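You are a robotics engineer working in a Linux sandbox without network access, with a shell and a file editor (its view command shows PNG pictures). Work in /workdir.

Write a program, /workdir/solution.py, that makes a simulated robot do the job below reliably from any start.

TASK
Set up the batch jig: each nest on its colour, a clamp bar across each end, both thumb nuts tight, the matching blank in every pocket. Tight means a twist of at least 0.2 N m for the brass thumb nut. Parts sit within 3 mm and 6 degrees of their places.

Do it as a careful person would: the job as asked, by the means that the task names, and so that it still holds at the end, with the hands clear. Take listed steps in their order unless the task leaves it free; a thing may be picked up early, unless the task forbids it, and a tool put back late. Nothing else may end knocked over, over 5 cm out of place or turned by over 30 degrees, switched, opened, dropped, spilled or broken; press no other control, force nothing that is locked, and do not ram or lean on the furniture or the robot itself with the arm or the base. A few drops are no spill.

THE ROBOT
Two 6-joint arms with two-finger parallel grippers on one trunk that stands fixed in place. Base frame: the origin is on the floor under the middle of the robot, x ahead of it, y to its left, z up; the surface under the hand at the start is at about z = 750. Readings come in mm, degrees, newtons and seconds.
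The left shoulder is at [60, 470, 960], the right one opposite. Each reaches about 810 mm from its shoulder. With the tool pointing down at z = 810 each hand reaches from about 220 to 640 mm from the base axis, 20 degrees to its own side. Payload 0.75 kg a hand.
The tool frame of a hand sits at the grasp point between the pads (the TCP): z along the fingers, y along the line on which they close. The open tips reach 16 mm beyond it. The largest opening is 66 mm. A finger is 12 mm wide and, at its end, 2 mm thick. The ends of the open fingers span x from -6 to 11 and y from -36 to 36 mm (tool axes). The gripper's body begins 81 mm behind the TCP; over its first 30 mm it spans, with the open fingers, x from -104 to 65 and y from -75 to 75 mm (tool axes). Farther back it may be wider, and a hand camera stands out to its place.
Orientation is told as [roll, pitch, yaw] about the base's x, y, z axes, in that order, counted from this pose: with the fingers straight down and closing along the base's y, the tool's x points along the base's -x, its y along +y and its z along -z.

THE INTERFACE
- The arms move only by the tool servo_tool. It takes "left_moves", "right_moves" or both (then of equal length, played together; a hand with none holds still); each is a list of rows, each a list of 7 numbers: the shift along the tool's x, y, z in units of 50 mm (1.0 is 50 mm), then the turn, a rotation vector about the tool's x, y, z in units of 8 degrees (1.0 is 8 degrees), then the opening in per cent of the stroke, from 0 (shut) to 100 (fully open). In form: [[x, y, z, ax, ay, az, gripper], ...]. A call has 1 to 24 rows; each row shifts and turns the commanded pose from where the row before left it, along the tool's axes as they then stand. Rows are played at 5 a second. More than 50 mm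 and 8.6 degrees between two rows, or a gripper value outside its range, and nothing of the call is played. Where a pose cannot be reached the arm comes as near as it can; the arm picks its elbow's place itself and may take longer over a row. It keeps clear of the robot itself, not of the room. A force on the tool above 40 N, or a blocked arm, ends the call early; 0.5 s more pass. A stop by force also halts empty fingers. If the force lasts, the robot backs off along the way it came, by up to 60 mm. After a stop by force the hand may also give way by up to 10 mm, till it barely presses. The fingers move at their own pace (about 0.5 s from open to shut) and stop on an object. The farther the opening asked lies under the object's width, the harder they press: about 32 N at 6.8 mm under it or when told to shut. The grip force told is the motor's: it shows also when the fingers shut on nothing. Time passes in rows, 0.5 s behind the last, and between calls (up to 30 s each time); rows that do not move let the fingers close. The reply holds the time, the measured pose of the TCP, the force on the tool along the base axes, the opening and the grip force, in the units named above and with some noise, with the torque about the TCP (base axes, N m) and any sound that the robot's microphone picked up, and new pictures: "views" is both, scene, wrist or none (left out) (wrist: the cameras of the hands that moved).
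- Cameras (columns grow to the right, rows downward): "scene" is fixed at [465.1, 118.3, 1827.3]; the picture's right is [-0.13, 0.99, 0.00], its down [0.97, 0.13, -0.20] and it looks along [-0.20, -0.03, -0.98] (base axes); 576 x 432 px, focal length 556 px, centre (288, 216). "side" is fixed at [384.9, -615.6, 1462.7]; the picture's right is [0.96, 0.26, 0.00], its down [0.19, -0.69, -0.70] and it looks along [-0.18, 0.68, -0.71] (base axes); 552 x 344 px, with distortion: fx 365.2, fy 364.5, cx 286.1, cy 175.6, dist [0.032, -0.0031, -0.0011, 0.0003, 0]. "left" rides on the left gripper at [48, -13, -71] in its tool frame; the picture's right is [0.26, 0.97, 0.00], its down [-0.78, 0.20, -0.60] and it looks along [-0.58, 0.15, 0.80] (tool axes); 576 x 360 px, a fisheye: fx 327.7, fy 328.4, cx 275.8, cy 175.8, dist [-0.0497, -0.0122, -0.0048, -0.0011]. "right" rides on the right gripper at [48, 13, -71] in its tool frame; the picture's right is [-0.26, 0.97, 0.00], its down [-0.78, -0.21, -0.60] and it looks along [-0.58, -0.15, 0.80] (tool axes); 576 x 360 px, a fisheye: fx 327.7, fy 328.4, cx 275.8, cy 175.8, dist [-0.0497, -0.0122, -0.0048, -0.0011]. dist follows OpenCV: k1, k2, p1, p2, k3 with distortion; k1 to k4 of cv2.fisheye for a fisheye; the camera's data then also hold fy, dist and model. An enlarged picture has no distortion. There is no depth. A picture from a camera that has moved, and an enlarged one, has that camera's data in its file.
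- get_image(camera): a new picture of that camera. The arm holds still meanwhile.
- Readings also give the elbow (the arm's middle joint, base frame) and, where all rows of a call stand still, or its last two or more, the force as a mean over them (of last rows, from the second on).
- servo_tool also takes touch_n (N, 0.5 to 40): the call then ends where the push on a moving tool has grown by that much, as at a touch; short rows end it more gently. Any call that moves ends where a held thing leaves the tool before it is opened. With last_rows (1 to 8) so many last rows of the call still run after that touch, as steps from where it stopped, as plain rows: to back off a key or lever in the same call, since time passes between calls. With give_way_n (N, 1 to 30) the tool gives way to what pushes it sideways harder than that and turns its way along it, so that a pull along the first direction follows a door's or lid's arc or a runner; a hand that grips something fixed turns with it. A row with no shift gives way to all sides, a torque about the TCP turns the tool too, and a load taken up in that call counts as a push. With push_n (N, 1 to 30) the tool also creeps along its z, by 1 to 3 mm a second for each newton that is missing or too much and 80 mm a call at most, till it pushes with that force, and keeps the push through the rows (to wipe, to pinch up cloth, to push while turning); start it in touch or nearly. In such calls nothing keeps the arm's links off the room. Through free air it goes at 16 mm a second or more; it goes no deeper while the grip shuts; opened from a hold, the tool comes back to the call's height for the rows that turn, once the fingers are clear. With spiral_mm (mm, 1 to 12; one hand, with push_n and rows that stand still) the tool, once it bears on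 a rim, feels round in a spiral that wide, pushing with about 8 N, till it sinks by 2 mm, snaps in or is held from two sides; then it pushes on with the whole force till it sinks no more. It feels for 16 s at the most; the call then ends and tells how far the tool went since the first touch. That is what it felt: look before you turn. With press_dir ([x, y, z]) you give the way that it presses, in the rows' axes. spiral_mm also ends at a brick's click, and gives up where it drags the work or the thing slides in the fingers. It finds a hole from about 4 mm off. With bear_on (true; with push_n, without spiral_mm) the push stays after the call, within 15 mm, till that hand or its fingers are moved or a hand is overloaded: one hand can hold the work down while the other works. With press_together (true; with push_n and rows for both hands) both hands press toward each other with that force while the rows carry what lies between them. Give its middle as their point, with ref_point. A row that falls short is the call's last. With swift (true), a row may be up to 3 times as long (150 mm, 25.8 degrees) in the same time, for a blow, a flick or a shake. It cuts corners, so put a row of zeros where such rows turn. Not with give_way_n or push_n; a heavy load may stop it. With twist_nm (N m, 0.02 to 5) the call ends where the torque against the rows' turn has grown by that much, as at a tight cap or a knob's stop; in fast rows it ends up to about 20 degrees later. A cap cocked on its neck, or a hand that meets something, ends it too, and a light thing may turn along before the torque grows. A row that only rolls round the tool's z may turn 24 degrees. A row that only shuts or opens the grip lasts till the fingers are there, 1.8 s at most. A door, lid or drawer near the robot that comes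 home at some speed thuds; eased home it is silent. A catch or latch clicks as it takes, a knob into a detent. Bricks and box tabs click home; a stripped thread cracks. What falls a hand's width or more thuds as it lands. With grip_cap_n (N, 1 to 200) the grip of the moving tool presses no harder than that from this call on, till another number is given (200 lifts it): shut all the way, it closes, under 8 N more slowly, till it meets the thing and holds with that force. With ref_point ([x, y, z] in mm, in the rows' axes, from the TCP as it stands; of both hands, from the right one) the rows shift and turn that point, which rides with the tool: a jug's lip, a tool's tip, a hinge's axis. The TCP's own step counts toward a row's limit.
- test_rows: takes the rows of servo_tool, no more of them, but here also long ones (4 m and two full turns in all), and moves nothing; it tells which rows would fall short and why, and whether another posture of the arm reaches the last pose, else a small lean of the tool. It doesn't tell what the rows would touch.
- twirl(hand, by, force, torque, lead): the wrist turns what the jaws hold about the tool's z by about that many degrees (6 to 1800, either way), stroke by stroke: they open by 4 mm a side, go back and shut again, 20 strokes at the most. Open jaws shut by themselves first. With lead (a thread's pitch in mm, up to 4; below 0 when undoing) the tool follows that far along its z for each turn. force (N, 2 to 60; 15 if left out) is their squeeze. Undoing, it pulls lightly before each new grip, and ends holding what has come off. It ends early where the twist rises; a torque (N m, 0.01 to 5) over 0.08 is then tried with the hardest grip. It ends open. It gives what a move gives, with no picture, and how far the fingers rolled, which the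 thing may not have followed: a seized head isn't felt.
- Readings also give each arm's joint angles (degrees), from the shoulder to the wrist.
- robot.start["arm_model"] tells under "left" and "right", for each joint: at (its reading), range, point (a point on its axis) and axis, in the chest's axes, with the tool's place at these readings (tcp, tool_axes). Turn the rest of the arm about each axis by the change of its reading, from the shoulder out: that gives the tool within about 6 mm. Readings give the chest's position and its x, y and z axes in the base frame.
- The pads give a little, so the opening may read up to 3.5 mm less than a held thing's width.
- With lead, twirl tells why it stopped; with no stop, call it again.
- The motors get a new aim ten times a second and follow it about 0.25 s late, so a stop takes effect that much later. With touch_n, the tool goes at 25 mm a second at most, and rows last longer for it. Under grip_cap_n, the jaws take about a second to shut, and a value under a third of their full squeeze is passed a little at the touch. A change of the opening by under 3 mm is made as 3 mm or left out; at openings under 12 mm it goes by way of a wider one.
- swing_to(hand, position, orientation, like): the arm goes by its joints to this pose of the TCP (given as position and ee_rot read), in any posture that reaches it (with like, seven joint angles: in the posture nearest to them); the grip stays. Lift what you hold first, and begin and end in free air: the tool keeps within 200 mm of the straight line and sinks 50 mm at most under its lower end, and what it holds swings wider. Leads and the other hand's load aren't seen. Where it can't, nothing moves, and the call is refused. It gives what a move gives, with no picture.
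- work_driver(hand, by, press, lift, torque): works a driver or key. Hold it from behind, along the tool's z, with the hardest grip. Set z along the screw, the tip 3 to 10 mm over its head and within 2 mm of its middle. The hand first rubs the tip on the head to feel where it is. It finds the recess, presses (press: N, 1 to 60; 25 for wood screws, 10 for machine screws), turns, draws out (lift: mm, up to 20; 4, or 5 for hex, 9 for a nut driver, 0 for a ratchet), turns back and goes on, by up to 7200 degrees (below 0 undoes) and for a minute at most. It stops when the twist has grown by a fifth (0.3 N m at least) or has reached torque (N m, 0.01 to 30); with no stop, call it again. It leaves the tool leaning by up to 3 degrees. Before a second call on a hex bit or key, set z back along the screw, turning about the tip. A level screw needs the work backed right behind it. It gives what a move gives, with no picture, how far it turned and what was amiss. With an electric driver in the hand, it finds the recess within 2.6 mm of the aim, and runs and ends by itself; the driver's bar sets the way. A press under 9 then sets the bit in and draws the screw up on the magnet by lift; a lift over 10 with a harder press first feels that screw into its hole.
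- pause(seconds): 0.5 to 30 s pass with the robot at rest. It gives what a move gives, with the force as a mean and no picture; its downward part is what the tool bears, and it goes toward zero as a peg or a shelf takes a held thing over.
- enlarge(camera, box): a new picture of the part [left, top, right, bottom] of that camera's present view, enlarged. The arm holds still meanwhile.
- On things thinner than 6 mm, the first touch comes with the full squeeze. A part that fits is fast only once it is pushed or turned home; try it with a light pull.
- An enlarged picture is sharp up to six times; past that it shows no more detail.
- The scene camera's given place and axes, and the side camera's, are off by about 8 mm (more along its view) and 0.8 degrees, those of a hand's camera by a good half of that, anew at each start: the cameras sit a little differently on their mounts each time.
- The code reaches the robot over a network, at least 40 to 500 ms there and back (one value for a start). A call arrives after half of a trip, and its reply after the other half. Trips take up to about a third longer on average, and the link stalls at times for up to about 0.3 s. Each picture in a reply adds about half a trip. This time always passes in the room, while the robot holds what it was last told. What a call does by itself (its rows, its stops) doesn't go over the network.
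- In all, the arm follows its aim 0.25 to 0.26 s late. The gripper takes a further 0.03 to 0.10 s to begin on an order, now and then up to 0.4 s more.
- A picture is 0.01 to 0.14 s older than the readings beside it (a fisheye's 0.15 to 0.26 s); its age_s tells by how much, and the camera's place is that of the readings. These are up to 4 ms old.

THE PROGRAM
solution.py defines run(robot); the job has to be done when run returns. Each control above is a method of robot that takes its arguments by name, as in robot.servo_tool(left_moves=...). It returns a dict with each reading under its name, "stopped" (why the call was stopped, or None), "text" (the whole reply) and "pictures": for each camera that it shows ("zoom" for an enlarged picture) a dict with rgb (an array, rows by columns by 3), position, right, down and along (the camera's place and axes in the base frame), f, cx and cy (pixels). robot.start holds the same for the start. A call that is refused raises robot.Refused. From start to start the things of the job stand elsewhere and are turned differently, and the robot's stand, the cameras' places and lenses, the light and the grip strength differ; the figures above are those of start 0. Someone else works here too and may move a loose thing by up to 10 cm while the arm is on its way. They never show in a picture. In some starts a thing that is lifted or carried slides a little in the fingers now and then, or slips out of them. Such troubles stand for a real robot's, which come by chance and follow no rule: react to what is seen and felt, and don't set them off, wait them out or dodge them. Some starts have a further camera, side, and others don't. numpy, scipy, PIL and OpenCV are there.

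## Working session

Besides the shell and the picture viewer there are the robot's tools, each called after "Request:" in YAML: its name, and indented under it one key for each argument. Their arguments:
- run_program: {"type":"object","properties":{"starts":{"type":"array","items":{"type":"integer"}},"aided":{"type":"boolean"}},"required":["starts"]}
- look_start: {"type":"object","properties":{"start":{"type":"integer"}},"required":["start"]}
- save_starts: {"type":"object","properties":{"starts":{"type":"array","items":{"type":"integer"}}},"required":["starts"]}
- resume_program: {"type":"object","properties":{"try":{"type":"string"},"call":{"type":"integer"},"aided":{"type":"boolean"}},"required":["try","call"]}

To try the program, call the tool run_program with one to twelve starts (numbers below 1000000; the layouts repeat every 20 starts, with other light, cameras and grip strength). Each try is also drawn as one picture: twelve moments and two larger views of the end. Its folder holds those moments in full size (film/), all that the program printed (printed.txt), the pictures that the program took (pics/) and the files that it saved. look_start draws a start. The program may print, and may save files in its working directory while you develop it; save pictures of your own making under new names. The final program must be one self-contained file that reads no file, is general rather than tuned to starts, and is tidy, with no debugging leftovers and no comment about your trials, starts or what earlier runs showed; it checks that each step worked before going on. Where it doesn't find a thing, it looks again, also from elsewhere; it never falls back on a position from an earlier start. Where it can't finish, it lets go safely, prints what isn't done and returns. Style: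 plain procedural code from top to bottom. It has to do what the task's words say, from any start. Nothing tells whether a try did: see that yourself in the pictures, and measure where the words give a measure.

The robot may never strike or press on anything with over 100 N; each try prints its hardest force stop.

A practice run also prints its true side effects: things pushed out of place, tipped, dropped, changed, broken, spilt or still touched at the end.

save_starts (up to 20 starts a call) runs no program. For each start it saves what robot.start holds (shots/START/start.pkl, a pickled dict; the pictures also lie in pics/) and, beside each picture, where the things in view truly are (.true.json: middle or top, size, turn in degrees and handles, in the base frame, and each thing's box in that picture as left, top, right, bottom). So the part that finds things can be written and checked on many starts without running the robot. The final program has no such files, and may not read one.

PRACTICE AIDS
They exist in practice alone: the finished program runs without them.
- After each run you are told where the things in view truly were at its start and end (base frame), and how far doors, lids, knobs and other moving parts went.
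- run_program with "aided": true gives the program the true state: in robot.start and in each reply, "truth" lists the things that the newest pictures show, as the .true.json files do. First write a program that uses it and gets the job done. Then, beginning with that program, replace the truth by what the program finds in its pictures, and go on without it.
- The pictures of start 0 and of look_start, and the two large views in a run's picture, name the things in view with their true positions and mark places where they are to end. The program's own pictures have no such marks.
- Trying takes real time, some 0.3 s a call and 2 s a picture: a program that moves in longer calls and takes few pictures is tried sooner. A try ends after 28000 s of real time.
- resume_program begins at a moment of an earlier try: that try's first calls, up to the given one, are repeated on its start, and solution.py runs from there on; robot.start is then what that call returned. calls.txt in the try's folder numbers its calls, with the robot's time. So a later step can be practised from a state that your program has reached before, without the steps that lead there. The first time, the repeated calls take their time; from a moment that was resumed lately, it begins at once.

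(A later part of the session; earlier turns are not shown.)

```bash
cd /workdir; sed -n 1,60p runs/038_start412/log.txt | cut -c1-200; echo ...; sed -n 255,450p runs/038_start412/log.txt | cut -c1-230
```

```text
   4    5.4 survey  
  41   57.5     adjust_arm -> [7.06 3.56 3.25 1.51 2.24 3.22 4.07] 
  41   57.5     adjust_arm -> [7.   3.6  3.25 1.53 2.23 3.28 4.06] 
  41   57.5     adjust_arm -> [7.27 3.51 3.36 1.58 2.24 2.36 2.64 4.21] 
  41   57.5   calibrate -> left off [-0.81 -0.66  0.38  2.42 -0.51  0.28] base [19.21  7.17 -0.43] mount [ 4.18  2.47 -6.05 -0.02  0.08 -0.09] (25 calls 5.9s)
  68  101.9     adjust_arm -> [ 3.06 11.61 17.11  1.73  2.97  3.13] 
  68  101.9     adjust_arm -> [ 2.12  4.43 16.57  1.59  2.7   2.85] 
  68  101.9     adjust_arm -> [2.3  2.04 4.01 5.84 1.22 3.31 2.21 3.21] 
  68  101.9   calibrate -> right off [ 0.21 -0.16 -0.11  2.05  0.47  1.55] base [32.24  1.2  -0.24] mount [-0.38  3.16 -3.76  0.24 -0.09  0.2 ] (27 calls 6.0s)
  68  101.9 survey -> jig [334.8 154.5 750. ] h-87.4 t0.0 true [313.0, 148.0] z750.0 yaw -88.0 tilt 0
      cube [416.7 -14.9 750. ] h81.7 t0.0
      cube [369.1 -30.  750. ] h20.5 t0.0
      cube [246.8 -45.6 750. ] h62.5 t0.0
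      nut [ 435.8 -334.9  750. ] h1.1 t0.0
      blue nest [338.3 458.5 750. ] h4.1 t0.0
      seal [ 418.7 -132.4  750. ] h1.4 t0.0
      green nest [339.8 321.6 750. ] h0.6 t0.0
      red nest [338.5 385.2 750. ] h178.2 t0.0
      nut [ 317.6 -122.7  750. ] h-1.6 t0.0
      bar [ 382.2 -245.5  750. ] h151.2 t0.0
      bar [ 383.9 -179.2  750. ] h3.8 t0.0
      hexagon [403.8 -81.1 750. ] h29.7 t0.0
      hexagon [323.  -71.1 750. ] h37.7 t0.0
      hexagon [315.   -1.6 750. ] h55.7 t0.0
      seal [ 252.3 -254.6  750. ] h1.7 t0.0
      seal [ 229.5 -152.4  750. ] h-0.2 t0.0 (64 calls 20.1s)
  68  101.9 plan  
  68  101.9 plan -> green nest SEAT [ 0. 45.] cost 0.45 | ('left', -8, 0) q [ 50.  38.  90.  -8.  59. -35.] 
  68  101.9 pick green nest [339.8 321.6 750. ] h0.6 t0.0 ('left', -8, 0) q [ 29.  23. 124.   3.  41.  24.]
  73  115.8   locate -> True [341.2 318.1 751.3] h0.8 t0.5 true [320.0, 312.0] z750.0 yaw 0.0 tilt 0 
  77  120.9   approach -> miss [-0.53 -0.15 -0.32  0.27 -0.31  0.48] 
  78  121.9   lower -> short 0.12 drift [0.03 0.07] F [0.3, -0.4, 1.3] 
  81  125.8 pick -> True gap 40.3 (13 calls 0.3s)
  81  125.8 insert  
  84  131.4     glide -> 13 rows, off [-0.2 -0.7  0.9  0.3 -0.5  0.3] gap 40.3 
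  87  133.8   measure_hold -> change [-1.23  0.14  0.5   0.48 -0.13  0.24] share 0.78 gap 40.3 true [358.0, 153.0] z825.0 yaw -88.0 tilt 1 
  87  133.8   find_jig -> reach 0 share 0.94 n 120 moved [ 0.79 -0.58 -0.16  0.33  0.11  0.02] 
  90  137.9   approach -> miss [-0.07 -0.22  0.33  0.02 -0.13  0.01] 
  92  139.2   measure_hold -> change [-0.07 -0.05  0.21 -0.21  0.06 -0.03] share 0.73 gap 40.3 true [357.0, 149.0] z790.0 yaw -88.0 tilt 0 
  92  139.2   find_jig -> reach 0 share 0.93 n 101 moved [ 0.26  0.35  0.67  0.26  0.13 -0.03] 
  92  139.2   sideways -> 1.51 [-0.62 -0.76 27.09 -0.48  0.   -0.2 ] 
  94  142.4   approach -> miss [-0.02 -0.26  0.45 -0.14 -0.2   0.27] 
  96  143.7   measure_hold -> change [ 0.11  0.01 -0.16  0.05 -0.03  0.02] share 0.77 gap 40.3 true [357.0, 150.0] z789.0 yaw -88.0 tilt 0 
  96  143.7   find_jig -> reach 0 share 0.90 n 149 moved [-0.65  0.05 -0.    0.01 -0.22  0.09] 
  96  143.7   sideways -> 1.75 [-0.82 -1.02 26.31 -0.05  0.6  -0.14] 
 100  148.8   approach -> miss [ 0.52  0.75  0.19 -0.02 -0.11 -0.16] 
 102  150.1   measure_hold -> change [-0.11  0.    0.15 -0.02  0.04 -0.01] share 0.81 gap 40.3 true [358.0, 151.0] z791.0 yaw -88.0 tilt 0 
 102  150.1   find_jig -> reach 0 share 0.94 n 100 moved [ 0.12 -0.15 -0.04 -0.03  0.01 -0.07] 
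 102  150.1   sideways -> 1.43 [-1.12  0.67 28.69 -0.04 -0.07  0.24] 
 103  151.7   lower -> short 0.04 drift [ 0.19 -0.4 ] F [-1.1, 0.3, 1.5] 
 104  152.7   lower -> short -0.81 drift [-0.4 -0.2] F [0.3, -0.1, 0.3] 
 105  153.7   lower -> short -0.08 drift [0.19 0.01] F [1.0, -1.7, 1.7] 
 106  154.8   lower -> short 2.03 drift [ 0.25 -0.18] F [0.0, -0.6, 8.2] 
 111  159.7   find_jig -> reach 0 share 0.63 n 347 moved [-0.09 -0.12 -0.53 -0.07  0.07 -0.01] 
 111  159.7   seat_sighting -> green nest score 0.85 share 0.86 lie [ 0.04  0.13  0.71 -0.05  0.34  0.38] IN true [358.0, 149.0] z764.0 yaw -88.0 tilt 0 
 111  159.7 insert -> done (30 calls 1.5s)
 111  159.7 plan  
 111  159.7 plan -> red nest SEAT [  0. -45.] cost 0.15 | ('left', -8, 0) q [ 60.  31. 104.  -8.  53. -24.] 
 111  159.7 pick red nest [338.5 385.2 750. ] h-1.8 t0.0 ('left', -8, 0) q [ 18.  20. 130.   1.  39.  13.]
 116  166.0   locate -> True [340.4 380.6 750.9] h-1.7 t0.7 true [320.0, 375.0] z750.0 yaw -2.0 tilt 0 
...
 416  598.8 plan  
 416  598.8 plan -> cube STAGE [ 399.  -177.1  750. ] h90.0 t0.0 cost 0.53 | ('right', 8, 0) q [ 41.  29. 107.   8.  39. -58.] (0 calls 2.4s)
 416  598.8 pick cube [246.8 -45.6 750. ] h152.5 t0.0 ('right', 8, 0) q [ 66.  35.  96.   9.  49. -94.]
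 421  607.6   locate -> True [249.1 -44.1 749.6] h151.6 t0.4 true [224.0, -50.0] z750.0 yaw -29.0 tilt 0 
 422  609.2   approach -> miss [-0.1   0.02 -0.15 -0.04  0.16 -0.26] 
 423  610.3   lower -> short -0.37 drift [-0.61 -0.51] F [0.4, 0.2, 1.4] 
 426  613.8 pick -> True gap 23.1 (10 calls 0.1s)
 426  613.8 put_down  
 427  616.5     glide -> 9 rows, off [ 0.1  0.7 -0.4 -0.1  0.2  0. ] gap 23.1 
 429  618.7   approach -> miss [ 0.31  0.97  0.34  0.1  -0.15  0.2 ] 
 430  619.7   lower -> short -0.20 drift [0.6  0.34] F [0.0, 1.1, 0.6] 
 431  620.8   lower -> short 0.88 drift [-0.04 -0.14] F [-0.4, 0.0, 4.8] 
 432  621.9   lower -> short 3.88 drift [0.41 0.29] F [-1.3, -0.6, 10.6] 
 435  625.4 put_down -> done (9 calls 0.0s)
 435  625.4 plan  
 435  625.4 plan -> cube STAGE [ 339.  -177.1  750. ] h45.0 t0.0 cost 0.01 | ('right', 0, 0) q [ 50.  26. 112.  -2.  41.   3.] (0 calls 2.3s)
 435  625.4 pick cube [369.1 -30.  750. ] h20.5 t0.0 ('right', 0, 0) q [57. 47. 72. -2. 61. 35.]
 439  632.3   locate -> True [369.7 -28.4 750.2] h19.5 t0.5 true [391.0, -22.0] z750.0 yaw -9.0 tilt 0 
 442  636.1   approach -> miss [ 0.45  0.57 -0.04 -0.11  0.28  0.01] 
 443  637.3   lower -> short -0.30 drift [0.03 0.18] F [1.7, 0.9, 1.4] 
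 446  640.8 pick -> True gap 23.1 (11 calls 0.1s)
 446  640.8 put_down  
 447  643.0     glide -> 7 rows, off [ 0.2  0.7 -1.1 -0.2  0.7  0.6] gap 23.1 
 449  645.1   approach -> miss [-0.94  0.3  -1.75  0.   -0.03  0.23] 
 450  646.2   lower -> short 1.34 drift [0.02 0.23] F [0.1, 0.3, 1.5] 
 451  647.2   lower -> short 1.54 drift [0.56 0.08] F [0.3, 0.3, 6.2] 
 454  650.7 put_down -> done 
 454  650.7 plan  
 454  650.7 plan -> hexagon STAGE [ 303.  -189.1  750. ] h0.0 t0.0 cost 0.08 | ('right', 0, 0) q [ 52.  22. 120.  -2.  37.  51.] (0 calls 2.4s)
 454  650.7 pick hexagon [323.  -71.1 750. ] h37.7 t0.0 ('right', 0, 0) q [60. 37. 92. -2. 51. 20.]
 458  656.9   locate -> True [324.2 -69.5 750.8] h36.9 t0.1 true [299.0, -76.0] z750.0 yaw -84.0 tilt 0 
 460  659.6   approach -> miss [-0.16  0.05  0.37 -0.16 -0.07  0.01] 
 461  660.6   lower -> short -1.16 drift [-0.01 -0.65] F [0.1, 0.2, 1.4] 
 464  664.1 pick -> True gap 24.4 (10 calls 0.1s)
 464  664.1 put_down  
 465  666.1     glide -> 6 rows, off [ 0.4  0.6 -0.5 -0.2  0.3 -0.2] gap 24.4 
 467  668.3   approach -> miss [ 0.45 -0.18  0.06  0.02  0.13 -0.07] 
 468  669.5   lower -> short -0.26 drift [-0.06 -0.06] F [1.0, 1.0, 0.1] 
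 469  670.5   lower -> short 1.04 drift [ 0.27 -0.12] F [-0.2, -1.1, 7.0] 
 470  671.6   lower -> short 4.03 drift [ 0.1  -0.01] F [-2.8, -2.7, 14.1] 
 473  675.3 put_down -> done (9 calls 0.0s)
 473  675.3 plan  
 473  675.3 plan -> cube STAGE [ 411.  -237.1  750. ] h0.0 t0.0 cost 0.33 | ('right', 0, 0) q [ 36.  28. 109.  -2.  42.  34.] (0 calls 2.2s)
 473  675.3 pick cube [416.7 -14.9 750. ] h-8.3 t0.0 ('right', 0, 0) q [54. 55. 56. -2. 69. 61.]
 477  682.7   locate -> True [416.5 -13.6 750.1] h-8.1 t0.4 true [391.0, -22.0] z750.0 yaw -9.0 tilt 0 
 480  686.5   approach -> miss [ 0.08  0.06  0.78 -0.09  0.01 -0.21] 
 481  687.5   lower -> short -1.54 drift [-0.7  -0.21] F [0.8, 0.0, 0.9] 
 484  690.9 pick -> True gap 23.1 (11 calls 0.1s)
 484  690.9 put_down  
 487  695.9     glide -> 10 rows, off [ 0.2  0.3 -0.5 -0.1  0.2  0.2] gap 23.1 
 489  698.0   approach -> miss [-0.89  1.15 -1.08 -0.1  -0.24 -0.19] 
 490  699.1   lower -> short 0.97 drift [-0.5  -0.29] F [-0.3, 0.1, 1.1] 
 491  700.2   lower -> short 1.36 drift [-0.05 -0.24] F [0.9, 0.6, 0.8] 
 492  701.3   lower -> short 3.36 drift [0.11 0.19] F [-2.4, -0.8, 8.4] 
 495  704.7 put_down -> done (11 calls 0.1s)
 495  704.7 plan  
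 495  704.7 plan -> seal STAGE [ 327.  -297.1  750. ] h30.0 t0.0 cost 0.44 | ('right', -8, 0) q [ 35.  19. 127.  -1.  42.   3.] (0 calls 3.0s)
 495  704.7 pick seal [ 229.5 -152.4  750. ] h-0.2 t0.0 ('right', -8, 0) q [ 62.  24. 119.   8.  42.  52.]
 499  711.8   locate -> True [ 232.6 -149.8  750.3] h-0.2 t0.5 true [206.0, -155.0] z750.0 yaw -154.0 tilt 0 
 504  717.8   approach -> miss [-0.7   0.59 -0.59  0.22 -0.27  0.36] 
 505  718.8   lower -> short -0.14 drift [-0.34 -0.32] F [-0.1, 0.8, 1.9] 
 508  722.3 pick -> True gap 26.4 (13 calls 0.1s)
 508  722.3 put_down  
 509  724.8     glide -> 8 rows, off [ 0.2  0.7 -0.8 -0.   0.1  0.6] gap 26.4 
 511  727.0   approach -> miss [-0.25  0.19 -0.03 -0.12 -0.12  0.14] 
 512  728.1   lower -> short 0.18 drift [0.51 0.1 ] F [1.6, -0.1, 0.1] 
 513  729.1   lower -> short 1.88 drift [ 0.14 -0.04] F [-0.3, 1.3, 8.4] 
 516  732.7 put_down -> done 
 516  732.7 plan  
 516  732.7 plan -> hexagon STAGE [ 387.  -273.1  750. ] h30.0 t0.0 cost 0.06 | ('right', 0, 0) q [ 33.  23. 119.  -2.  38.   2.] (0 calls 2.4s)
 516  732.7 pick hexagon [403.8 -81.1 750. ] h-30.3 t0.0 ('right', 0, 0) q [51. 43. 81. -2. 57. 80.]
 520  739.6   locate -> True [403.5 -79.  752. ] h-29.9 t0.4 true [378.0, -87.0] z750.0 yaw 149.0 tilt 0 
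 524  744.5   approach -> miss [0.32 0.08 0.11 0.07 0.07 0.03] 
 525  745.5   lower -> short -0.81 drift [-0.05 -0.24] F [0.3, 0.4, 1.5] 
 528  749.0 pick -> True gap 24.4 (12 calls 0.1s)
 528  749.0 put_down  
 529  751.6     glide -> 9 rows, off [ 0.   0.3 -0.4  0.1  0.1  0.2] gap 24.4 
 531  753.8   approach -> miss [-0.43  0.03 -0.94  0.08 -0.27 -0.08] 
 532  754.9   lower -> short 0.64 drift [0.31 0.3 ] F [0.6, 0.4, 0.7] 
 533  756.0   lower -> short 2.63 drift [ 0.04 -0.34] F [-0.9, -1.4, 10.1] 
 536  759.5 put_down -> done 
 536  759.5 plan  
 536  759.5   TROUBLE in plan : no nut can be found and brought to its place
 536  759.5 PRINT Looking again: no nut can be found and brought to its place
 542  768.7 survey  
 553  770.9 survey -> jig [334.2 154.8 750. ] h-87.3 t0.0 true [313.0, 148.0] z750.0 yaw -88.0 tilt 0
      cube [ 411.2 -239.9  750. ] h0.7 t0.0
      cube [ 398.3 -180.1  750. ] h0.1 t0.0
      cube [ 338.5 -178.3  750. ] h44.9 t0.0
      nut [ 435.8 -334.9  750. ] h0.6 t0.0
      hexagon [ 387.  -275.9  750. ] h30.5 t0.0
      seal [ 418.7 -132.4  750. ] h1.7 t0.0
      hexagon [ 374.2 -216.8  750. ] h29.7 t0.0
      seal [ 324.8 -300.6  750. ] h-1.2 t0.0
      seal [ 252.3 -254.6  750. ] h-0.4 t0.0
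      hexagon [ 300.9 -192.2  750. ] h0.2 t0.0 (11 calls 4.3s)
 553  770.9 plan  
 553  770.9 plan -> nut STAGE [387.    2.9 750. ] h90.0 t0.0 cost 5.82 | ('right', 16, 0) q [ 54.  45.  78.  11.  45. -45.] 
 553  770.9 pick nut [ 435.8 -334.9  750. ] h0.6 t0.0 ('right', 16, 0) q [ 25.  19. 129. -23.  18.  42.]
 558  787.4   locate -> True [ 437.  -330.4  751. ] h0.6 t0.1 true [316.0, 64.0] z784.0 yaw 101.0 tilt 0 
 559  789.1   approach -> miss [-0.7   0.57 -0.59  0.04 -0.06  0.38] 
 560  790.1   lower -> short 0.77 drift [0.23 0.06] F [0.6, -0.3, 0.7] 
 563  793.6 pick -> True gap 24.9 (10 calls 0.2s)
 563  793.6 put_down  
 566  799.5     glide -> 14 rows, off [-0.1 -0.4  0.7 -0.3 -0.3  0.6] gap 24.9 
 570  803.9   approach -> miss [ 0.42  0.33  0.18  0.36 -0.06  0.02] 
 571  804.9   lower -> short 0.08 drift [-0.51  0.27] F [0.0, 0.5, 0.8] 
 572  806.0   lower -> short 2.59 drift [0.05 0.3 ] F [0.4, -1.0, 5.5] 
 575  809.4 put_down -> done (12 calls 0.1s)
 575  809.4 plan  
 575  809.4 plan -> nut SEAT [-84.   0.] cost 0.05 | ('left', 0, 0) q [ 44.  16. 120.  -2.  45. -14.] 
 575  809.4 pick nut [386.5   2.6 750. ] h-45.2 t0.0 ('left', 0, 0) q [58. 57. 53. -2. 71. 12.]
 582  819.6   locate -> True [384.3   1.2 750.1] h-45.2 t0.3 true [316.0, 64.0] z784.0 yaw 101.0 tilt 0 
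 585  823.4   approach -> miss [-0.13 -0.79  0.39  0.06 -0.13 -0.  ] 
 586  824.5   lower -> short -1.02 drift [-0.29  0.24] F [0.4, -1.1, 1.3] 
 589  828.0 pick -> True gap 25.1 (14 calls 0.2s)
 589  828.0 insert  
 592  833.2     glide -> 11 rows, off [-0.   0.3 -0.5 -0.2 -0.1  0.5] gap 25.1 
 595  835.5   measure_hold -> change [-0.26  0.18  0.7   0.5   0.14 -0.12] share 0.70 gap 25.1 true [316.0, 64.0] z784.0 yaw 101.0 tilt 0 
 595  835.5   find_jig -> reach 0 share 0.79 n 803 moved [ 1.06  0.8  -0.09  0.25 -0.02 -0.2 ] 
 598  839.7   approach -> miss [-0.98  0.22  0.02  0.06 -0.12 -0.27] 
 600  841.0   measure_hold -> change [ 0.18 -0.05 -0.21 -0.13 -0.12  0.03] share 0.67 gap 25.1 true [316.0, 64.0] z784.0 yaw 101.0 tilt 0 
 600  841.0   find_jig -> reach 0 share 0.78 n 732 moved [-0.18  0.22  0.27  0.07 -0.01  0.02] 
 600  841.0   sideways -> 0.59 [-0.1  -0.47 14.6  -0.24  0.01  0.3 ] 
 601  842.9     lower -> short 0.22 drift [ 0.49 -0.15] F [-0.5, -0.6, 0.8] 
 602  843.9     lower -> short 3.93 drift [0.03 0.32] F [-3.3, 3.9, 12.8] 
 603  845.5     swing -> q5 -59 M 0.01 at [331.4 238.  815.2] gap 25.1 F [-4.2, 3.6, 11.8] 
 605  846.9     find_jig -> reach 0 share 0.69 n 1420 moved [-0.34  0.25  0.01  0.43  0.19  0.17] 
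 605  846.9   start_nut -> True 0.72 [-0.13  0.32  7.58] t1.0 | 0.72 [-0.09  0.32  7.55] t0.9 true [316.0, 64.0] z784.0 yaw 101.0 tilt 0 
 610  852.4   find_jig -> reach 0 share 0.66 n 1709 moved [ 0.25 -0.62 -0.35  0.06 -0.05 -0.02] 
 610  852.4   seat_sighting -> nut score 0.77 share 0.78 lie [-0.72  0.33  8.17 -0.95  1.17  0.14] IN true [316.0, 64.0] z784.0 yaw 101.0 tilt 0 
 610  852.4 insert -> done (21 calls 1.3s)
 610  852.4 tighten  
 612  856.3   hover_over -> ('left', 0, 0) q [ 45.  16. 120.  -3.  44.  17.] 
 612  856.3   free_rolls -> (-160, 160) ('left', 0, 0) q [ 45.  16. 120.  -3.  44.  17.] 
 614  857.6   find_jig -> reach 0 share 0.74 n 1143 moved [ 0.44  0.5   0.04 -0.34 -0.3  -0.12] 
 614  857.6   seat_sighting -> nut score 0.74 share 0.75 lie [-0.71 -0.75 10.05  0.04  1.23  0.38] IN true [316.0, 64.0] z784.0 yaw 101.0 tilt 0 
 617  863.4     approach -> miss [ 0.18  0.14 -0.67  0.35  0.39 -0.12] 
 619  865.9   take_nut -> q5 160 M 0.05 at [331.6 236.9 817.6] gap 24.4 F [0.8, -0.9, 0.4] off [ 0.39 -0.8  -0.01] 
 620  871.6   play_rows -> q5 -159 M 0.09 at [331.7 237.9 817.1] gap 24.4 F [1.7, -1.7, -6.4] {'twist_nm': 0.15}  
 623  879.0   take_nut -> q5 160 M 0.03 at [331.3 237.1 817.5] gap 25.1 F [-0.4, -0.6, 0.9] off [ 0.08 -0.6   0.99] 
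 624  885.5   play_rows -> q5 -159 M 0.02 at [331.7 237.8 816.9] gap 25.1 F [2.2, -1.5, -2.8] {'twist_nm': 0.15}  
 627  893.0   take_nut -> q5 160 M -0.04 at [331.3 237.7 817.3] gap 24.9 F [-0.9, 0.0, 0.0] off [0.06 0.   1.88] 
 628  899.7   play_rows -> q5 -159 M 0.09 at [331.3 238.  816.7] gap 24.4 F [0.3, -0.9, 0.0] {'twist_nm': 0.15}  
 632  908.2     approach -> miss [ 0.55 -0.51 -0.62 -0.03 -0.01 -0.02] 
 634  910.6   take_nut -> q5 160 M 0.02 at [331.5 237.4 814.4] gap 24.9 F [-0.6, 0.2, -0.5] off [ 0.29 -0.26  0.12] 
 635  916.3   play_rows -> q5 -159 M 0.06 at [331.9 237.8 813.6] gap 24.6 F [2.4, -2.3, -2.9] {'twist_nm': 0.15}  
 638  923.8   take_nut -> q5 160 M -0.03 at [331.6 237.  813.9] gap 25.1 F [-0.1, 0.4, 0.9] off [ 0.32 -0.63  0.74] 
 639  931.0   play_rows -> q5 -159 M 0.13 at [331.8 237.7 813.1] gap 25.3 F [0.8, -2.3, 0.4] {'twist_nm': 0.15}  
 642  938.6   take_nut -> q5 160 M -0.00 at [331.1 238.1 813.8] gap 24.4 F [-0.2, 1.3, 0.3] off [-0.18  0.42  1.75] 
 643  944.2   play_rows -> q5 -159 M 0.07 at [331.  238.2 813.1] gap 24.4 F [0.8, -0.5, 0.5] {'twist_nm': 0.15}  
 646  951.5   take_nut -> q5 160 M -0.04 at [331.5 236.9 813.2] gap 25.1 F [0.9, 1.0, -0.3] off [ 0.26 -0.83  2.27] 
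 647  956.3     STOPPED servo_tool stopped in row 17 (left hand): the torque grew by the amount asked; the commanded pose is now the measured one
 647  956.3   play_rows -> q5 -46 M -0.15 at [331.  240.  812.8] gap 24.6 F [-0.6, 3.0, 0.9] {'twist_nm': 0.15}  
 651  961.6     approach -> miss [-0.35 -0.29 -0.26 -0.02 -0.08 -0.07] 
 653  963.9   take_nut -> q5 15 M 0.02 at [331.4 238.  810.6] gap 24.9 F [0.3, -0.5, 0.5] off [ 0.14  0.29 -0.36] 
 654  964.9     swing -> q5 12 M 0.18 at [331.1 238.1 810.6] gap 25.1 F [-0.1, 0.5, 0.2] 
 655  966.1     swing -> q5 9 M 0.27 at [331.1 238.2 810.6] gap 25.1 F [0.3, 0.5, -0.9] 
 656  967.3     swing -> q5 6 M 0.26 at [331.1 238.2 810.7] gap 25.3 F [-0.9, -0.1, -0.1] 
 657  968.5     swing -> q5 2 M 0.25 at [331.1 238.2 810.7] gap 25.3 F [-0.7, -0.4, -0.3] 
 658  969.5     swing -> q5 -2 M 0.16 at [331.2 238.2 810.8] gap 25.1 F [-1.0, 0.3, 0.4] 
 659  970.6     swing -> q5 -5 M 0.11 at [331.2 238.2 810.8] gap 24.9 F [-0.3, -1.2, 0.0] 
 660  971.6     swing -> q5 -8 M 0.20 at [331.3 238.1 810.9] gap 24.4 F [-0.4, -0.3, 0.9] 
 661  972.8     swing -> q5 -12 M 0.26 at [331.3 238.1 810.9] gap 24.4 F [-2.4, -0.3, 0.1] 
 662  973.8     swing -> q5 -15 M 0.36 at [331.3 238.1 810.9] gap 24.4 F [-1.4, 1.3, -0.2] 
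 663  974.9     swing -> q5 -19 M 0.40 at [331.2 238.3 810.9] gap 24.6 F [-2.3, 2.4, 0.2] 
 664  975.9     swing -> q5 -22 M 0.37 at [330.8 238.7 810.7] gap 24.6 F [-1.8, 1.3, 1.3] 
 664  975.9   wrench -> 0.40 (11 calls 0.1s)
 670  982.2   find_jig -> reach 0 share 0.65 n 1116 moved [ 0.37  0.16 -0.14  0.21 -0.39 -0.07] 
 670  982.2   seat_sighting -> nut score 0.73 share 0.74 lie [-1.09 -1.34  4.96 -0.45  1.74  0.57] IN true [316.0, 64.0] z784.0 yaw 101.0 tilt 0 
 670  982.2   TROUBLE in tighten : the nut binds before it is down on the bar
 670  982.2 PRINT Looking again: the nut binds before it is down on the bar
 674  988.3 survey  
 687  992.9 survey -> jig [334.5 154.5 750. ] h-87.4 t0.0 true [313.0, 148.0] z750.0 yaw -88.0 tilt 0
      cube [ 411.2 -239.9  750. ] h0.6 t0.0
      cube [ 398.3 -180.1  750. ] h0.1 t0.0
      cube [ 338.5 -178.3  750. ] h44.9 t0.0
      seal [ 418.7 -132.4  750. ] h1.8 t0.0
      hexagon [ 387.  -275.9  750. ] h30.8 t0.0
      hexagon [ 374.3 -216.8  750. ] h29.8 t0.0
      seal [ 324.9 -300.6  750. ] h0.1 t0.0
      seal [ 252.3 -254.6  750. ] h2.0 t0.0
      hexagon [ 300.9 -192.2  750. ] h0.2 t0.0 (13 calls 4.4s)
 687  992.9 tighten  
 689 1005.5   hover_over -> ('left', 0, 0) q [ 44.  16. 120.  -2.  45. -29.] 
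 689 1005.5   free_rolls -> (-160, 160) ('left', 0, 0) q [ 44.  16. 120.  -2.  45. -29.] 
 691 1006.9   find_jig -> reach 0 share 0.66 n 1644 moved [ 0.73  0.6  -0.29  0.44 -0.1  -0.06] 
 691 1006.9   seat_sighting -> nut score 0.80 share 0.82 lie [-1.6  -0.48  3.72 -0.63  1.51  0.22] IN true [316.0, 64.0] z784.0 yaw 101.0 tilt 0 
 694 1013.4     approach -> miss [ 0.2   0.02 -0.41  0.06  0.07 -0.04] 
 696 1015.6   take_nut -> q5 160 M 0.12 at [331.1 237.9 813.2] gap 24.6 F [0.4, 0.1, 0.8] off [ 0.19  0.03 -0.08] 
 697 1016.9     STOPPED servo_tool stopped in row 3 (left hand): the torque grew by the amount asked; the commanded pose is now the measured one
 697 1016.9   play_rows -> q5 152 M -0.19 at [332.4 232.5 814.1] gap 23.3 F [3.2, -4.2, 0.0] {'twist_nm': 0.15}  
 701 1022.9     approach -> miss [ 0.04  0.01  0.1  -0.04 -0.13 -0.16] 
 703 1025.2   take_nut -> q5 15 M -0.01 at [329.7 238.7 812.3] gap 24.4 F [-0.1, 0.5, 0.8] off [-1.14  0.87 -1.  ] 
 704 1026.3     swing -> q5 12 M 0.23 at [330.  238.6 812.4] gap 24.4 F [-1.2, 0.2, 0.5] 
 705 1027.3     swing -> q5 9 M 0.32 at [329.9 238.6 812.4] gap 24.6 F [-1.1, 0.6, -0.4] 
```

View /workdir/runs/038_start412/film.png

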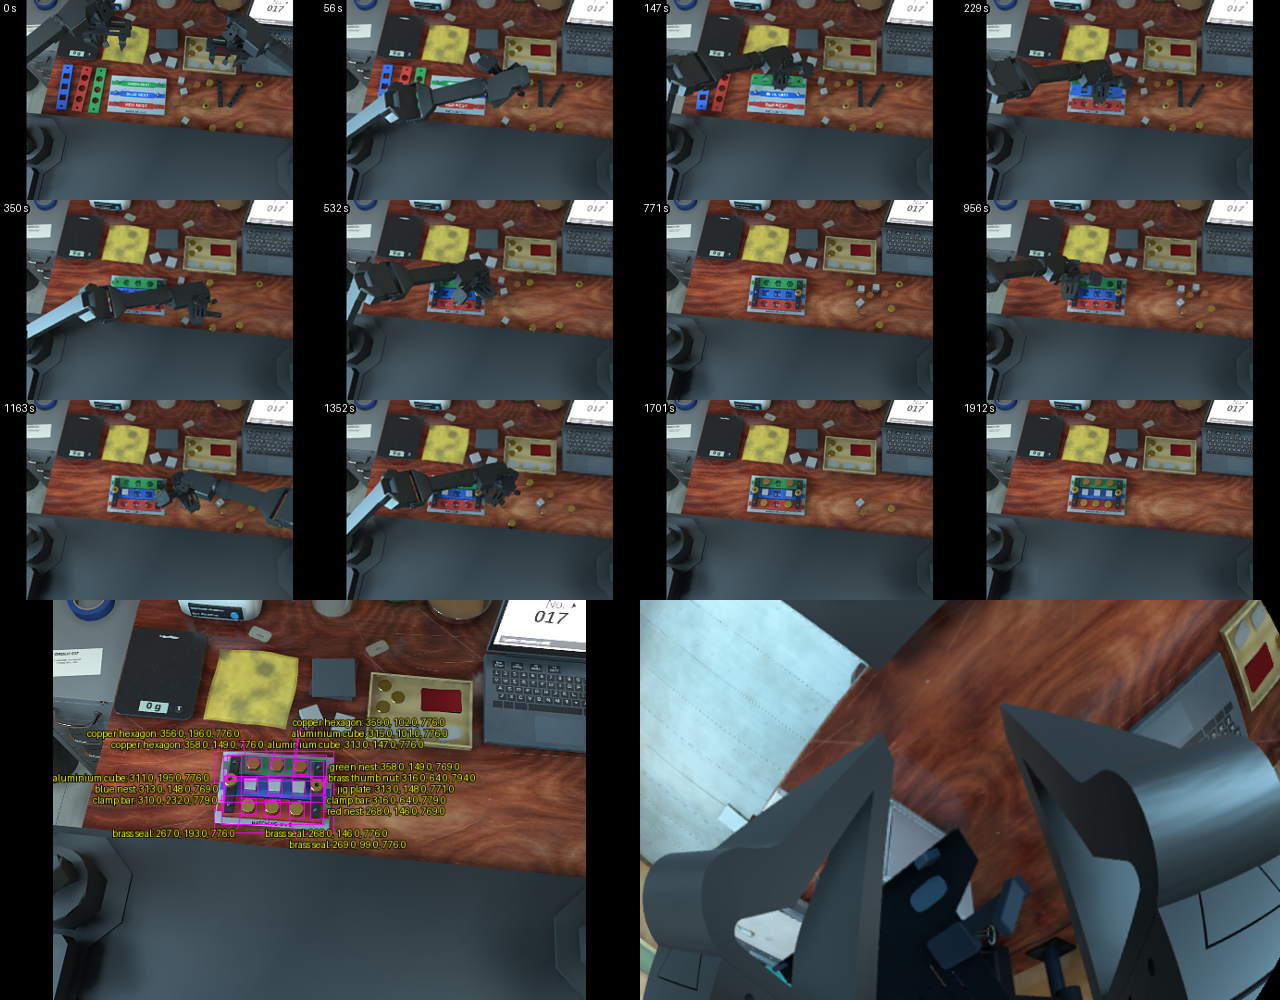

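```bash
cd /workdir; sed -n 450,470p runs/038_start412/log.txt | cut -c1-200; echo ...;  sed -n 525,665p runs/038_start412/log.txt | cut -c1-200 | grep -v "^      \(seal\|cube\)"; cat tools/an78.py; cat tools/an81.py
```

```text
 705 1027.3     swing -> q5 9 M 0.32 at [329.9 238.6 812.4] gap 24.6 F [-1.1, 0.6, -0.4] 
 706 1028.4     swing -> q5 5 M 0.33 at [329.5 239.1 812.6] gap 24.6 F [-2.5, 2.2, 0.6] 
 707 1029.5     swing -> q5 2 M 0.31 at [329.6 239.4 812.5] gap 24.9 F [-2.5, 0.6, 1.7] 
 708 1030.7     swing -> q5 -1 M 0.25 at [329.1 239.8 812.3] gap 24.9 F [-3.8, 2.9, 0.2] 
 709 1031.8     swing -> q5 -5 M 0.13 at [329.  241.  812.5] gap 24.4 F [-3.4, 2.1, 1.7] 
 710 1032.9     swing -> q5 -9 M 0.26 at [328.7 241.5 812.2] gap 24.2 F [-2.4, 4.3, 2.4] 
 711 1034.0     swing -> q5 -12 M 0.31 at [328.8 242.  812.5] gap 24.2 F [-2.9, 4.3, 5.2] 
 711 1034.0   wrench -> 0.33 
 717 1039.8   find_jig -> reach 0 share 0.65 n 1666 moved [ 0.01 -0.11 -0.24  0.08  0.07 -0.02] 
 717 1039.8   seat_sighting -> nut score 0.79 share 0.80 lie [-1.66 -0.4   3.81 -0.45  1.48  0.49] IN true [316.0, 64.0] z784.0 yaw 101.0 tilt 0 
 717 1039.8 tighten -> done (30 calls 0.7s)
 717 1039.8 plan  
 717 1039.8 plan -> cube STAGE [315.  -33.1 750. ] h135.0 t0.0 cost 3.57 | ('right', -8, 0) q [ 66.  43.  80. -11.  60. -66.] 
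 717 1039.8 pick cube [ 411.2 -239.9  750. ] h0.6 t0.0 ('right', -8, 0) q [ 33.  31. 103.   3.  52.  27.]
 724 1051.0   locate -> True [ 412.4 -236.1  750.5] h0.2 t0.3 true [384.0, -244.0] z750.0 yaw 0.0 tilt 0 
 728 1055.8   approach -> miss [ 0.12  0.09 -0.01 -0.05 -0.22 -0.21] 
 729 1056.9   lower -> short 0.13 drift [0.46 0.1 ] F [0.3, 0.7, 1.7] 
 732 1060.3 pick -> True gap 23.1 (15 calls 0.1s)
 732 1060.3 put_down  
 733 1065.1     glide -> 20 rows, off [-0.3 -0.5  0.5  0.3 -0.  -0.1] gap 23.1 
 735 1067.4   approach -> miss [ 0.09  1.45  1.31 -0.03 -0.24 -0.11] 
...
 823 1183.8   lower -> short 1.56 drift [-0.37  0.31] F [0.7, -1.7, 9.6] 
 826 1187.2 put_down -> done 
 826 1187.2 plan  
 826 1187.2 plan -> hexagon SEAT [-47.  45.] cost 0.97 | ('left', 0, 0) q [ 44.  28. 106.  -3.  46. -44.] 
 826 1187.2 pick hexagon [315.7 -33.6 750. ] h60.1 t0.0 ('left', 0, 0) q [ 66.  56.  55.  -2.  70. 125.]
 833 1198.1     TROUBLE in locate : the hexagon is not where it was
 833 1198.1 PRINT Looking again: the hexagon is not where it was
 839 1206.1 survey  
 854 1223.8   look_closer -> [315.72 -33.62 750.  ] ['hexagon 0.72 [316. -33.]', 'hexagon 0.72 [316. -33.]', 'hexagon 0.72 [316. -33.]', 'hexagon 0.72 [316. -33.]'] (4 calls 2.6s)
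 854 1223.8 survey -> jig [334. 155. 750.] h-87.2 t0.0 true [313.0, 148.0] z750.0 yaw -88.0 tilt 0
      hexagon [ 374.2 -216.7  750. ] h29.7 t0.0
      hexagon [315.5 -33.2 750. ] h0.4 t0.0
      hexagon [ 300.9 -192.2  750. ] h0.0 t0.0 (15 calls 7.0s)
 854 1223.8 plan  
 854 1223.8 plan -> hexagon SEAT [-47.  45.] cost 0.92 | ('left', -8, 0) q [42. 32. 99. -0. 58. 13.] 
 854 1223.8 pick hexagon [315.5 -33.2 750. ] h0.4 t0.0 ('left', -8, 0) q [63. 60. 46.  5. 78. 60.]
 859 1235.6     TROUBLE in locate : the hexagon is not where it was
 859 1235.6 PRINT Looking again: the hexagon is not where it was
 865 1243.7 survey  
 880 1261.3   look_closer -> [315.52 -33.15 750.  ] ['hexagon 0.67 [315. -33.]', 'hexagon 0.67 [315. -33.]', 'hexagon 0.67 [315. -33.]'] (4 calls 2.6s)
 880 1261.3 survey -> jig [334.1 154.9 750. ] h-87.3 t0.0 true [313.0, 148.0] z750.0 yaw -88.0 tilt 0
      hexagon [ 374.3 -216.7  750. ] h29.7 t0.0
      hexagon [315.  -33.1 750. ] h-0.2 t0.0
      hexagon [ 301.  -192.2  750. ] h0.2 t0.0 (15 calls 6.9s)
 880 1261.3 plan  
 880 1261.3 plan -> hexagon SEAT [-47.  45.] cost 1.10 | ('left', 0, 0) q [ 43.  28. 107.  -2.  46.  75.] 
 880 1261.3 pick hexagon [315.  -33.1 750. ] h-0.2 t0.0 ('left', 0, 0) q [66. 56. 54. -2. 71. 64.]
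 885 1273.0     TROUBLE in locate : the hexagon is not where it was
 885 1273.0 PRINT Looking again: the hexagon is not where it was
 891 1281.1 survey  
 906 1298.3   look_closer -> [315.05 -33.09 750.  ] ['hexagon 0.67 [315. -33.]', 'hexagon 0.67 [315. -33.]', 'hexagon 0.67 [315. -33.]'] (4 calls 2.7s)
 906 1298.3 survey -> jig [334.1 154.9 750. ] h-87.3 t0.0 true [313.0, 148.0] z750.0 yaw -88.0 tilt 0
      hexagon [ 374.2 -216.7  750. ] h29.6 t0.0
      hexagon [315.1 -33.3 750. ] h-0.3 t0.0
      hexagon [ 301.  -192.1  750. ] h0.1 t0.0 (15 calls 6.9s)
 906 1298.3 plan  
 906 1298.3 plan -> cube SEAT [47.  0.] cost 2.25 | ('right', 16, 0) q [ 64.  59.  47.   7.  60. -33.] 
 906 1298.3 pick cube [ 398.3 -180.1  750. ] h-89.9 t0.0 ('right', 16, 0) q [ 48.  37.  92. -14.  63. 143.]
 910 1307.6   locate -> True [ 399.1 -177.6  750.2] h-90.3 t0.3 true [372.0, -185.0] z750.0 yaw -91.0 tilt 0 
 911 1309.3   approach -> miss [ 0.35 -0.97  0.61  0.29 -0.05 -0.02] 
 912 1310.4   lower -> short 0.09 drift [0.5  0.54] F [0.3, 0.6, 1.1] 
 915 1314.0 pick -> True gap 23.1 (9 calls 0.1s)
 915 1314.0 insert  
 917 1321.3     glide -> 27 rows, off [-0.2 -0.4  0.7 -0.  -0.1  0.4] gap 23.1 
 921 1324.8   measure_hold -> change [-0.04 -0.09  0.7  -0.29  0.92 -0.05] share 0.92 gap 23.1 true [317.0, 101.0] z818.0 yaw 92.0 tilt 0 
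 921 1324.8   find_jig -> reach 0 share 0.81 n 939 moved [ 1.18  0.76  1.12 -0.19 -0.14 -0.21] 
 926 1330.8   approach -> miss [-0.01 -0.37  0.11  0.06 -0.07  0.15] 
 928 1332.1   measure_hold -> change [ 0.02  0.29  0.04  0.8  -0.39  0.12] share 0.72 gap 23.1 true [315.0, 100.0] z779.0 yaw 92.0 tilt 1 
 928 1332.1   find_jig -> reach 0 share 0.78 n 1138 moved [ 0.02  0.12 -0.32 -0.14  0.1   0.05] 
 928 1332.1   sideways -> 0.43 [-0.39 -0.07 14.83  0.65 -0.31 -0.07] 
 929 1334.0     lower -> short 0.47 drift [0.15 0.39] F [0.8, 0.9, 0.7] 
 930 1335.1     lower -> short 0.35 drift [-0.07 -0.  ] F [0.3, 2.0, 1.4] 
 931 1336.2     lower -> short 1.24 drift [0.12 0.01] F [-1.3, -2.5, 5.0] 
 932 1337.2     lower -> short 1.24 drift [-0.   0.1] F [-1.3, -1.4, 6.2] 
 932 1337.2   push_in -> True z -0.3 
 937 1342.0   find_jig -> reach 0 share 0.77 n 1309 moved [-0.22  0.2   0.08  0.07 -0.08 -0.05] 
 937 1342.0   seat_sighting -> cube score 0.91 share 0.92 lie [ 0.86  0.29  1.   -0.16 -0.24  0.48] IN true [315.0, 100.0] z764.0 yaw 92.0 tilt 0 
 937 1342.0 insert -> done (22 calls 1.0s)
 937 1342.0 plan  
 937 1342.0 plan -> hexagon SEAT [47. 45.] cost 1.33 | ('left', -8, 0) q [47. 39. 85.  7. 59. 74.] 
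 937 1342.0 pick hexagon [315.1 -33.3 750. ] h59.7 t0.0 ('left', -8, 0) q [ 63.  52.  63.   5.  62. 118.]
 944 1353.9     TROUBLE in locate : the hexagon is not where it was
 944 1353.9 PRINT Looking again: the hexagon is not where it was
 950 1362.0 survey  
 965 1379.8   look_closer -> [315.09 -33.25 750.  ] ['hexagon 0.71 [316. -33.]', 'hexagon 0.71 [316. -33.]', 'hexagon 0.71 [316. -33.]', 'hexagon 0.71 [316. -33.]'] (4 calls 2.9s)
 965 1379.8 survey -> jig [334.1 154.9 750. ] h-87.2 t0.0 true [313.0, 148.0] z750.0 yaw -88.0 tilt 0
      hexagon [ 374.2 -216.7  750. ] h29.7 t0.0
      hexagon [315.6 -33.1 750. ] h1.2 t0.0
      hexagon [ 301.  -192.2  750. ] h0.2 t0.0 (15 calls 7.6s)
 965 1379.8 plan  
 965 1379.8 plan -> hexagon SEAT [47. 45.] cost 0.83 | ('left', 0, 0) q [ 51.  37.  88.  -2.  55. 143.] 
 965 1379.8 pick hexagon [315.6 -33.1 750. ] h-58.8 t0.0 ('left', 0, 0) q [66. 57. 53. -2. 71.  6.]
 970 1391.8   locate -> True [312.4 -33.6 749.8] h-60.3 t0.5 true [290.0, -40.0] z750.0 yaw -121.0 tilt 0 
 973 1395.7   approach -> miss [ 0.03 -0.77 -0.51  0.02 -0.04 -0.2 ] 
 974 1396.7   lower -> short -0.73 drift [0.23 0.33] F [1.1, -0.8, 0.5] 
 977 1400.2 pick -> True gap 24.4 (12 calls 0.2s)
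 977 1400.2 insert  
 980 1407.6     glide -> 22 rows, off [ 0.2  1.  -0.4 -0.  -0.2 -0.2] gap 24.4 
 984 1411.2   measure_hold -> change [-0.36  0.06 -0.28 -0.35  0.38  0.39] share 0.73 gap 24.4 true [363.0, 101.0] z816.0 yaw 32.0 tilt 1 
 984 1411.2   find_jig -> reach 0 share 0.70 n 1444 moved [ 1.75  0.34  0.41  0.58  0.06 -0.11] 
 985 1413.4   approach -> miss [-0.7   0.04  0.21  0.26  0.13  0.09] 
 987 1414.7   measure_hold -> change [-0.14 -0.04  0.1   0.03  0.3   0.19] share 0.68 gap 24.4 true [360.0, 102.0] z778.0 yaw 32.0 tilt 0 
 987 1414.7   find_jig -> reach 0 share 0.69 n 1331 moved [-0.27 -0.2  -0.23  0.17  0.07 -0.02] 
 987 1414.7   sideways -> 0.18 [ 0.17 -0.14 13.63 -0.07  0.54  0.1 ] 
 988 1416.8     lower -> short -1.29 drift [-0.02  0.49] F [1.0, -0.5, 0.4] 
 989 1417.9     lower -> short -0.69 drift [-0.56 -0.3 ] F [0.6, -0.1, -0.6] 
 990 1418.9     lower -> short 1.41 drift [ 0.51 -0.1 ] F [-2.0, 1.6, 4.4] 
 991 1420.0     lower -> short 1.41 drift [0. 0.] F [-1.2, 0.5, 6.6] 
 991 1420.0   push_in -> True z -0.1 
 996 1424.7   find_jig -> reach 0 share 0.68 n 1623 moved [-0.16  0.1  -0.11 -0.16  0.03 -0.05] 
 996 1424.7   seat_sighting -> hexagon score 0.77 share 0.78 lie [-0.16 -0.56  0.55 -0.74  0.05 -0.48] IN true [359.0, 102.0] z764.0 yaw 32.0 tilt 0 
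 996 1424.7 insert -> done (19 calls 1.6s)
 996 1424.7 plan  
 996 1424.7 plan -> hexagon STAGE [303.  -33.1 750. ] h120.0 t0.0 cost 3.36 | ('right', 0, 0) q [ 64.  41.  85.  -2.  55. -57.] 
 996 1424.7 pick hexagon [ 374.2 -216.7  750. ] h-30.3 t0.0 ('right', 0, 0) q [ 41.  26. 114.  -2.  40.  70.]
1003 1436.7   locate -> True [ 375.8 -213.2  751.4] h-29.9 t0.6 true [347.0, -221.0] z750.0 yaw -91.0 tilt 0 
1008 1442.7   approach -> miss [ 0.31  0.4  -0.29 -0.07 -0.06 -0.04] 
1009 1443.8   lower -> short -0.20 drift [-0.33  0.19] F [0.3, 0.7, 1.5] 
1012 1447.3 pick -> True gap 24.4 (16 calls 0.2s)
1012 1447.3 put_down  
1013 1452.6     glide -> 22 rows, off [-0.2 -0.5  0.7  0.   0.1  0.7] gap 24.4 
1017 1457.0   approach -> miss [-0.27 -0.28  0.03  0.02  0.07  0.07] 
1018 1458.1   lower -> short -0.74 drift [-0.89 -1.02] F [-0.5, -0.1, 0.1] 
1019 1459.1   lower -> short 2.57 drift [0.01 0.01] F [-0.5, -3.2, 8.6] 
1022 1462.4 put_down -> done (10 calls 0.1s)
1022 1462.4 plan  
1022 1462.4 plan -> hexagon SEAT [-47.  45.] cost 0.90 | ('left', 0, 0) q [  44.   27.  107.   -3.   46. -104.] 
1022 1462.4 pick hexagon [302.  -33.3 750. ] h-59.7 t0.0 ('left', 0, 0) q [67. 55. 56. -2. 70.  6.]
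1029 1473.3     TROUBLE in locate : the hexagon is not where it was
1029 1473.3 PRINT Looking again: the hexagon is not where it was
1035 1481.2 survey  
1050 1499.2   look_closer -> [301.98 -33.26 750.  ] ['hexagon 0.69 [302. -33.]', 'hexagon 0.69 [302. -33.]', 'hexagon 0.69 [302. -33.]', 'hexagon 0.69 [302. -33.]'] (4 calls 2.7s)
1050 1499.2 survey -> jig [334.1 154.8 750. ] h-87.3 t0.0 true [313.0, 148.0] z750.0 yaw -88.0 tilt 0
      hexagon [301.8 -33.2 750. ] h1.1 t0.0
      hexagon [ 301.  -192.2  750. ] h0.3 t0.0 (15 calls 7.5s)
1050 1499.2 plan  
1050 1499.2 plan -> seal SEAT [-47. -45.] cost 1.11 | ('left', 0, 0) q [ 54.  20. 120.  -2.  40.  -4.] 
1050 1499.2 pick seal [239.2 -72.1 750. ] h-179.1 t0.0 ('left', 0, 0) q [  75.   58.   50.   -2.   73. -105.]
from dv import *
import re
ims=[]
for f in sorted(glob.glob('/workdir/runs/%s*/log.txt'%sys.argv[1])):
    run=f.split('/')[-2]; last=None; k=0
    for l in open(f):
        m=re.search(r" pick (\S+(?: nest)?) \[(.*?)\] h(\S+) t(\S+) (\(.*?\))",l)
        if m: last=m
        if 'TROUBLE in locate' in l and k<6:
            k+=1; n=int(l.split()[0]); v,w,arm,truth=load_view(run,n); c=np.array([float(x) for x in last[2].split()])
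            p=min((p for p in w.parts if p.name==last[1]),key=lambda p:norm(p.pose[:3,3]-c))
            u=project(v,middle(p.name,p.pose)[None])[0]; r=80
            a=draw(past_hand(arm,v),[(bodies(p.name,p.pose),(0,255,255))],1)
            a=np.pad(a,((r+60,r+60),(r+60,r+60),(0,0)))[int(u[1])+60:int(u[1])+60+2*r,int(u[0])+60:int(u[0])+60+2*r]
            ims.append(label(cv2.resize(a,None,fx=1.5,fy=1.5,interpolation=cv2.INTER_CUBIC),'%s %d %s t%s %s'%(run[9:],n,last[1][:3],last[4],last[5][2]+last[5].split(',')[1])))
sheet(ims,5)
from dv import *
import re,collections
R=collections.defaultdict(list); j0=J.judge; best=[]
def jd(*a,**k):
    r=j0(*a,**k); best.append((r.score,r.share)); return r
J.judge=jd
for f in sorted(glob.glob('/workdir/runs/03[456]_*/log.txt')):
    run=f.split('/')[-2]; last=None
    for l in open(f):
        m=re.search(r" pick (\S+(?: nest)?) \[(.*?)\] h(\S+) t(\S+) (\(.*?\))",l)
        if m: last=m
        if ('locate ->' in l or 'TROUBLE in locate' in l) and float(last[4])<5:
            n=int(l.split()[0]); v,w,arm,truth=load_view(run,n); c=np.array([float(x) for x in last[2].split()])
            p=min((p for p in w.parts if p.name==last[1]),key=lambda p:norm(p.pose[:3,3]-c))
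            if p.astray: continue
            J.hand_view=lambda a:v; best.clear(); old=p.pose
            try: J.locate(w,arm,p); ok=True
            except Trouble: ok=False
            s=max(best); R[p.name].append(s[0])
            if s[0]<.56: print(run,n,p.name,'%.2f share %.2f'%s,ok,'moved %.1f'%apart(old,p.pose),'true near',[round(norm(t['centre'][:2]-c[:2])) for t in truth if NAMES.get(t['name'])==p.name and norm(t['centre'][:2]-c[:2])<45])
for k,v in R.items(): print(k,len(v),np.percentile(v,[2,10,50]))
```

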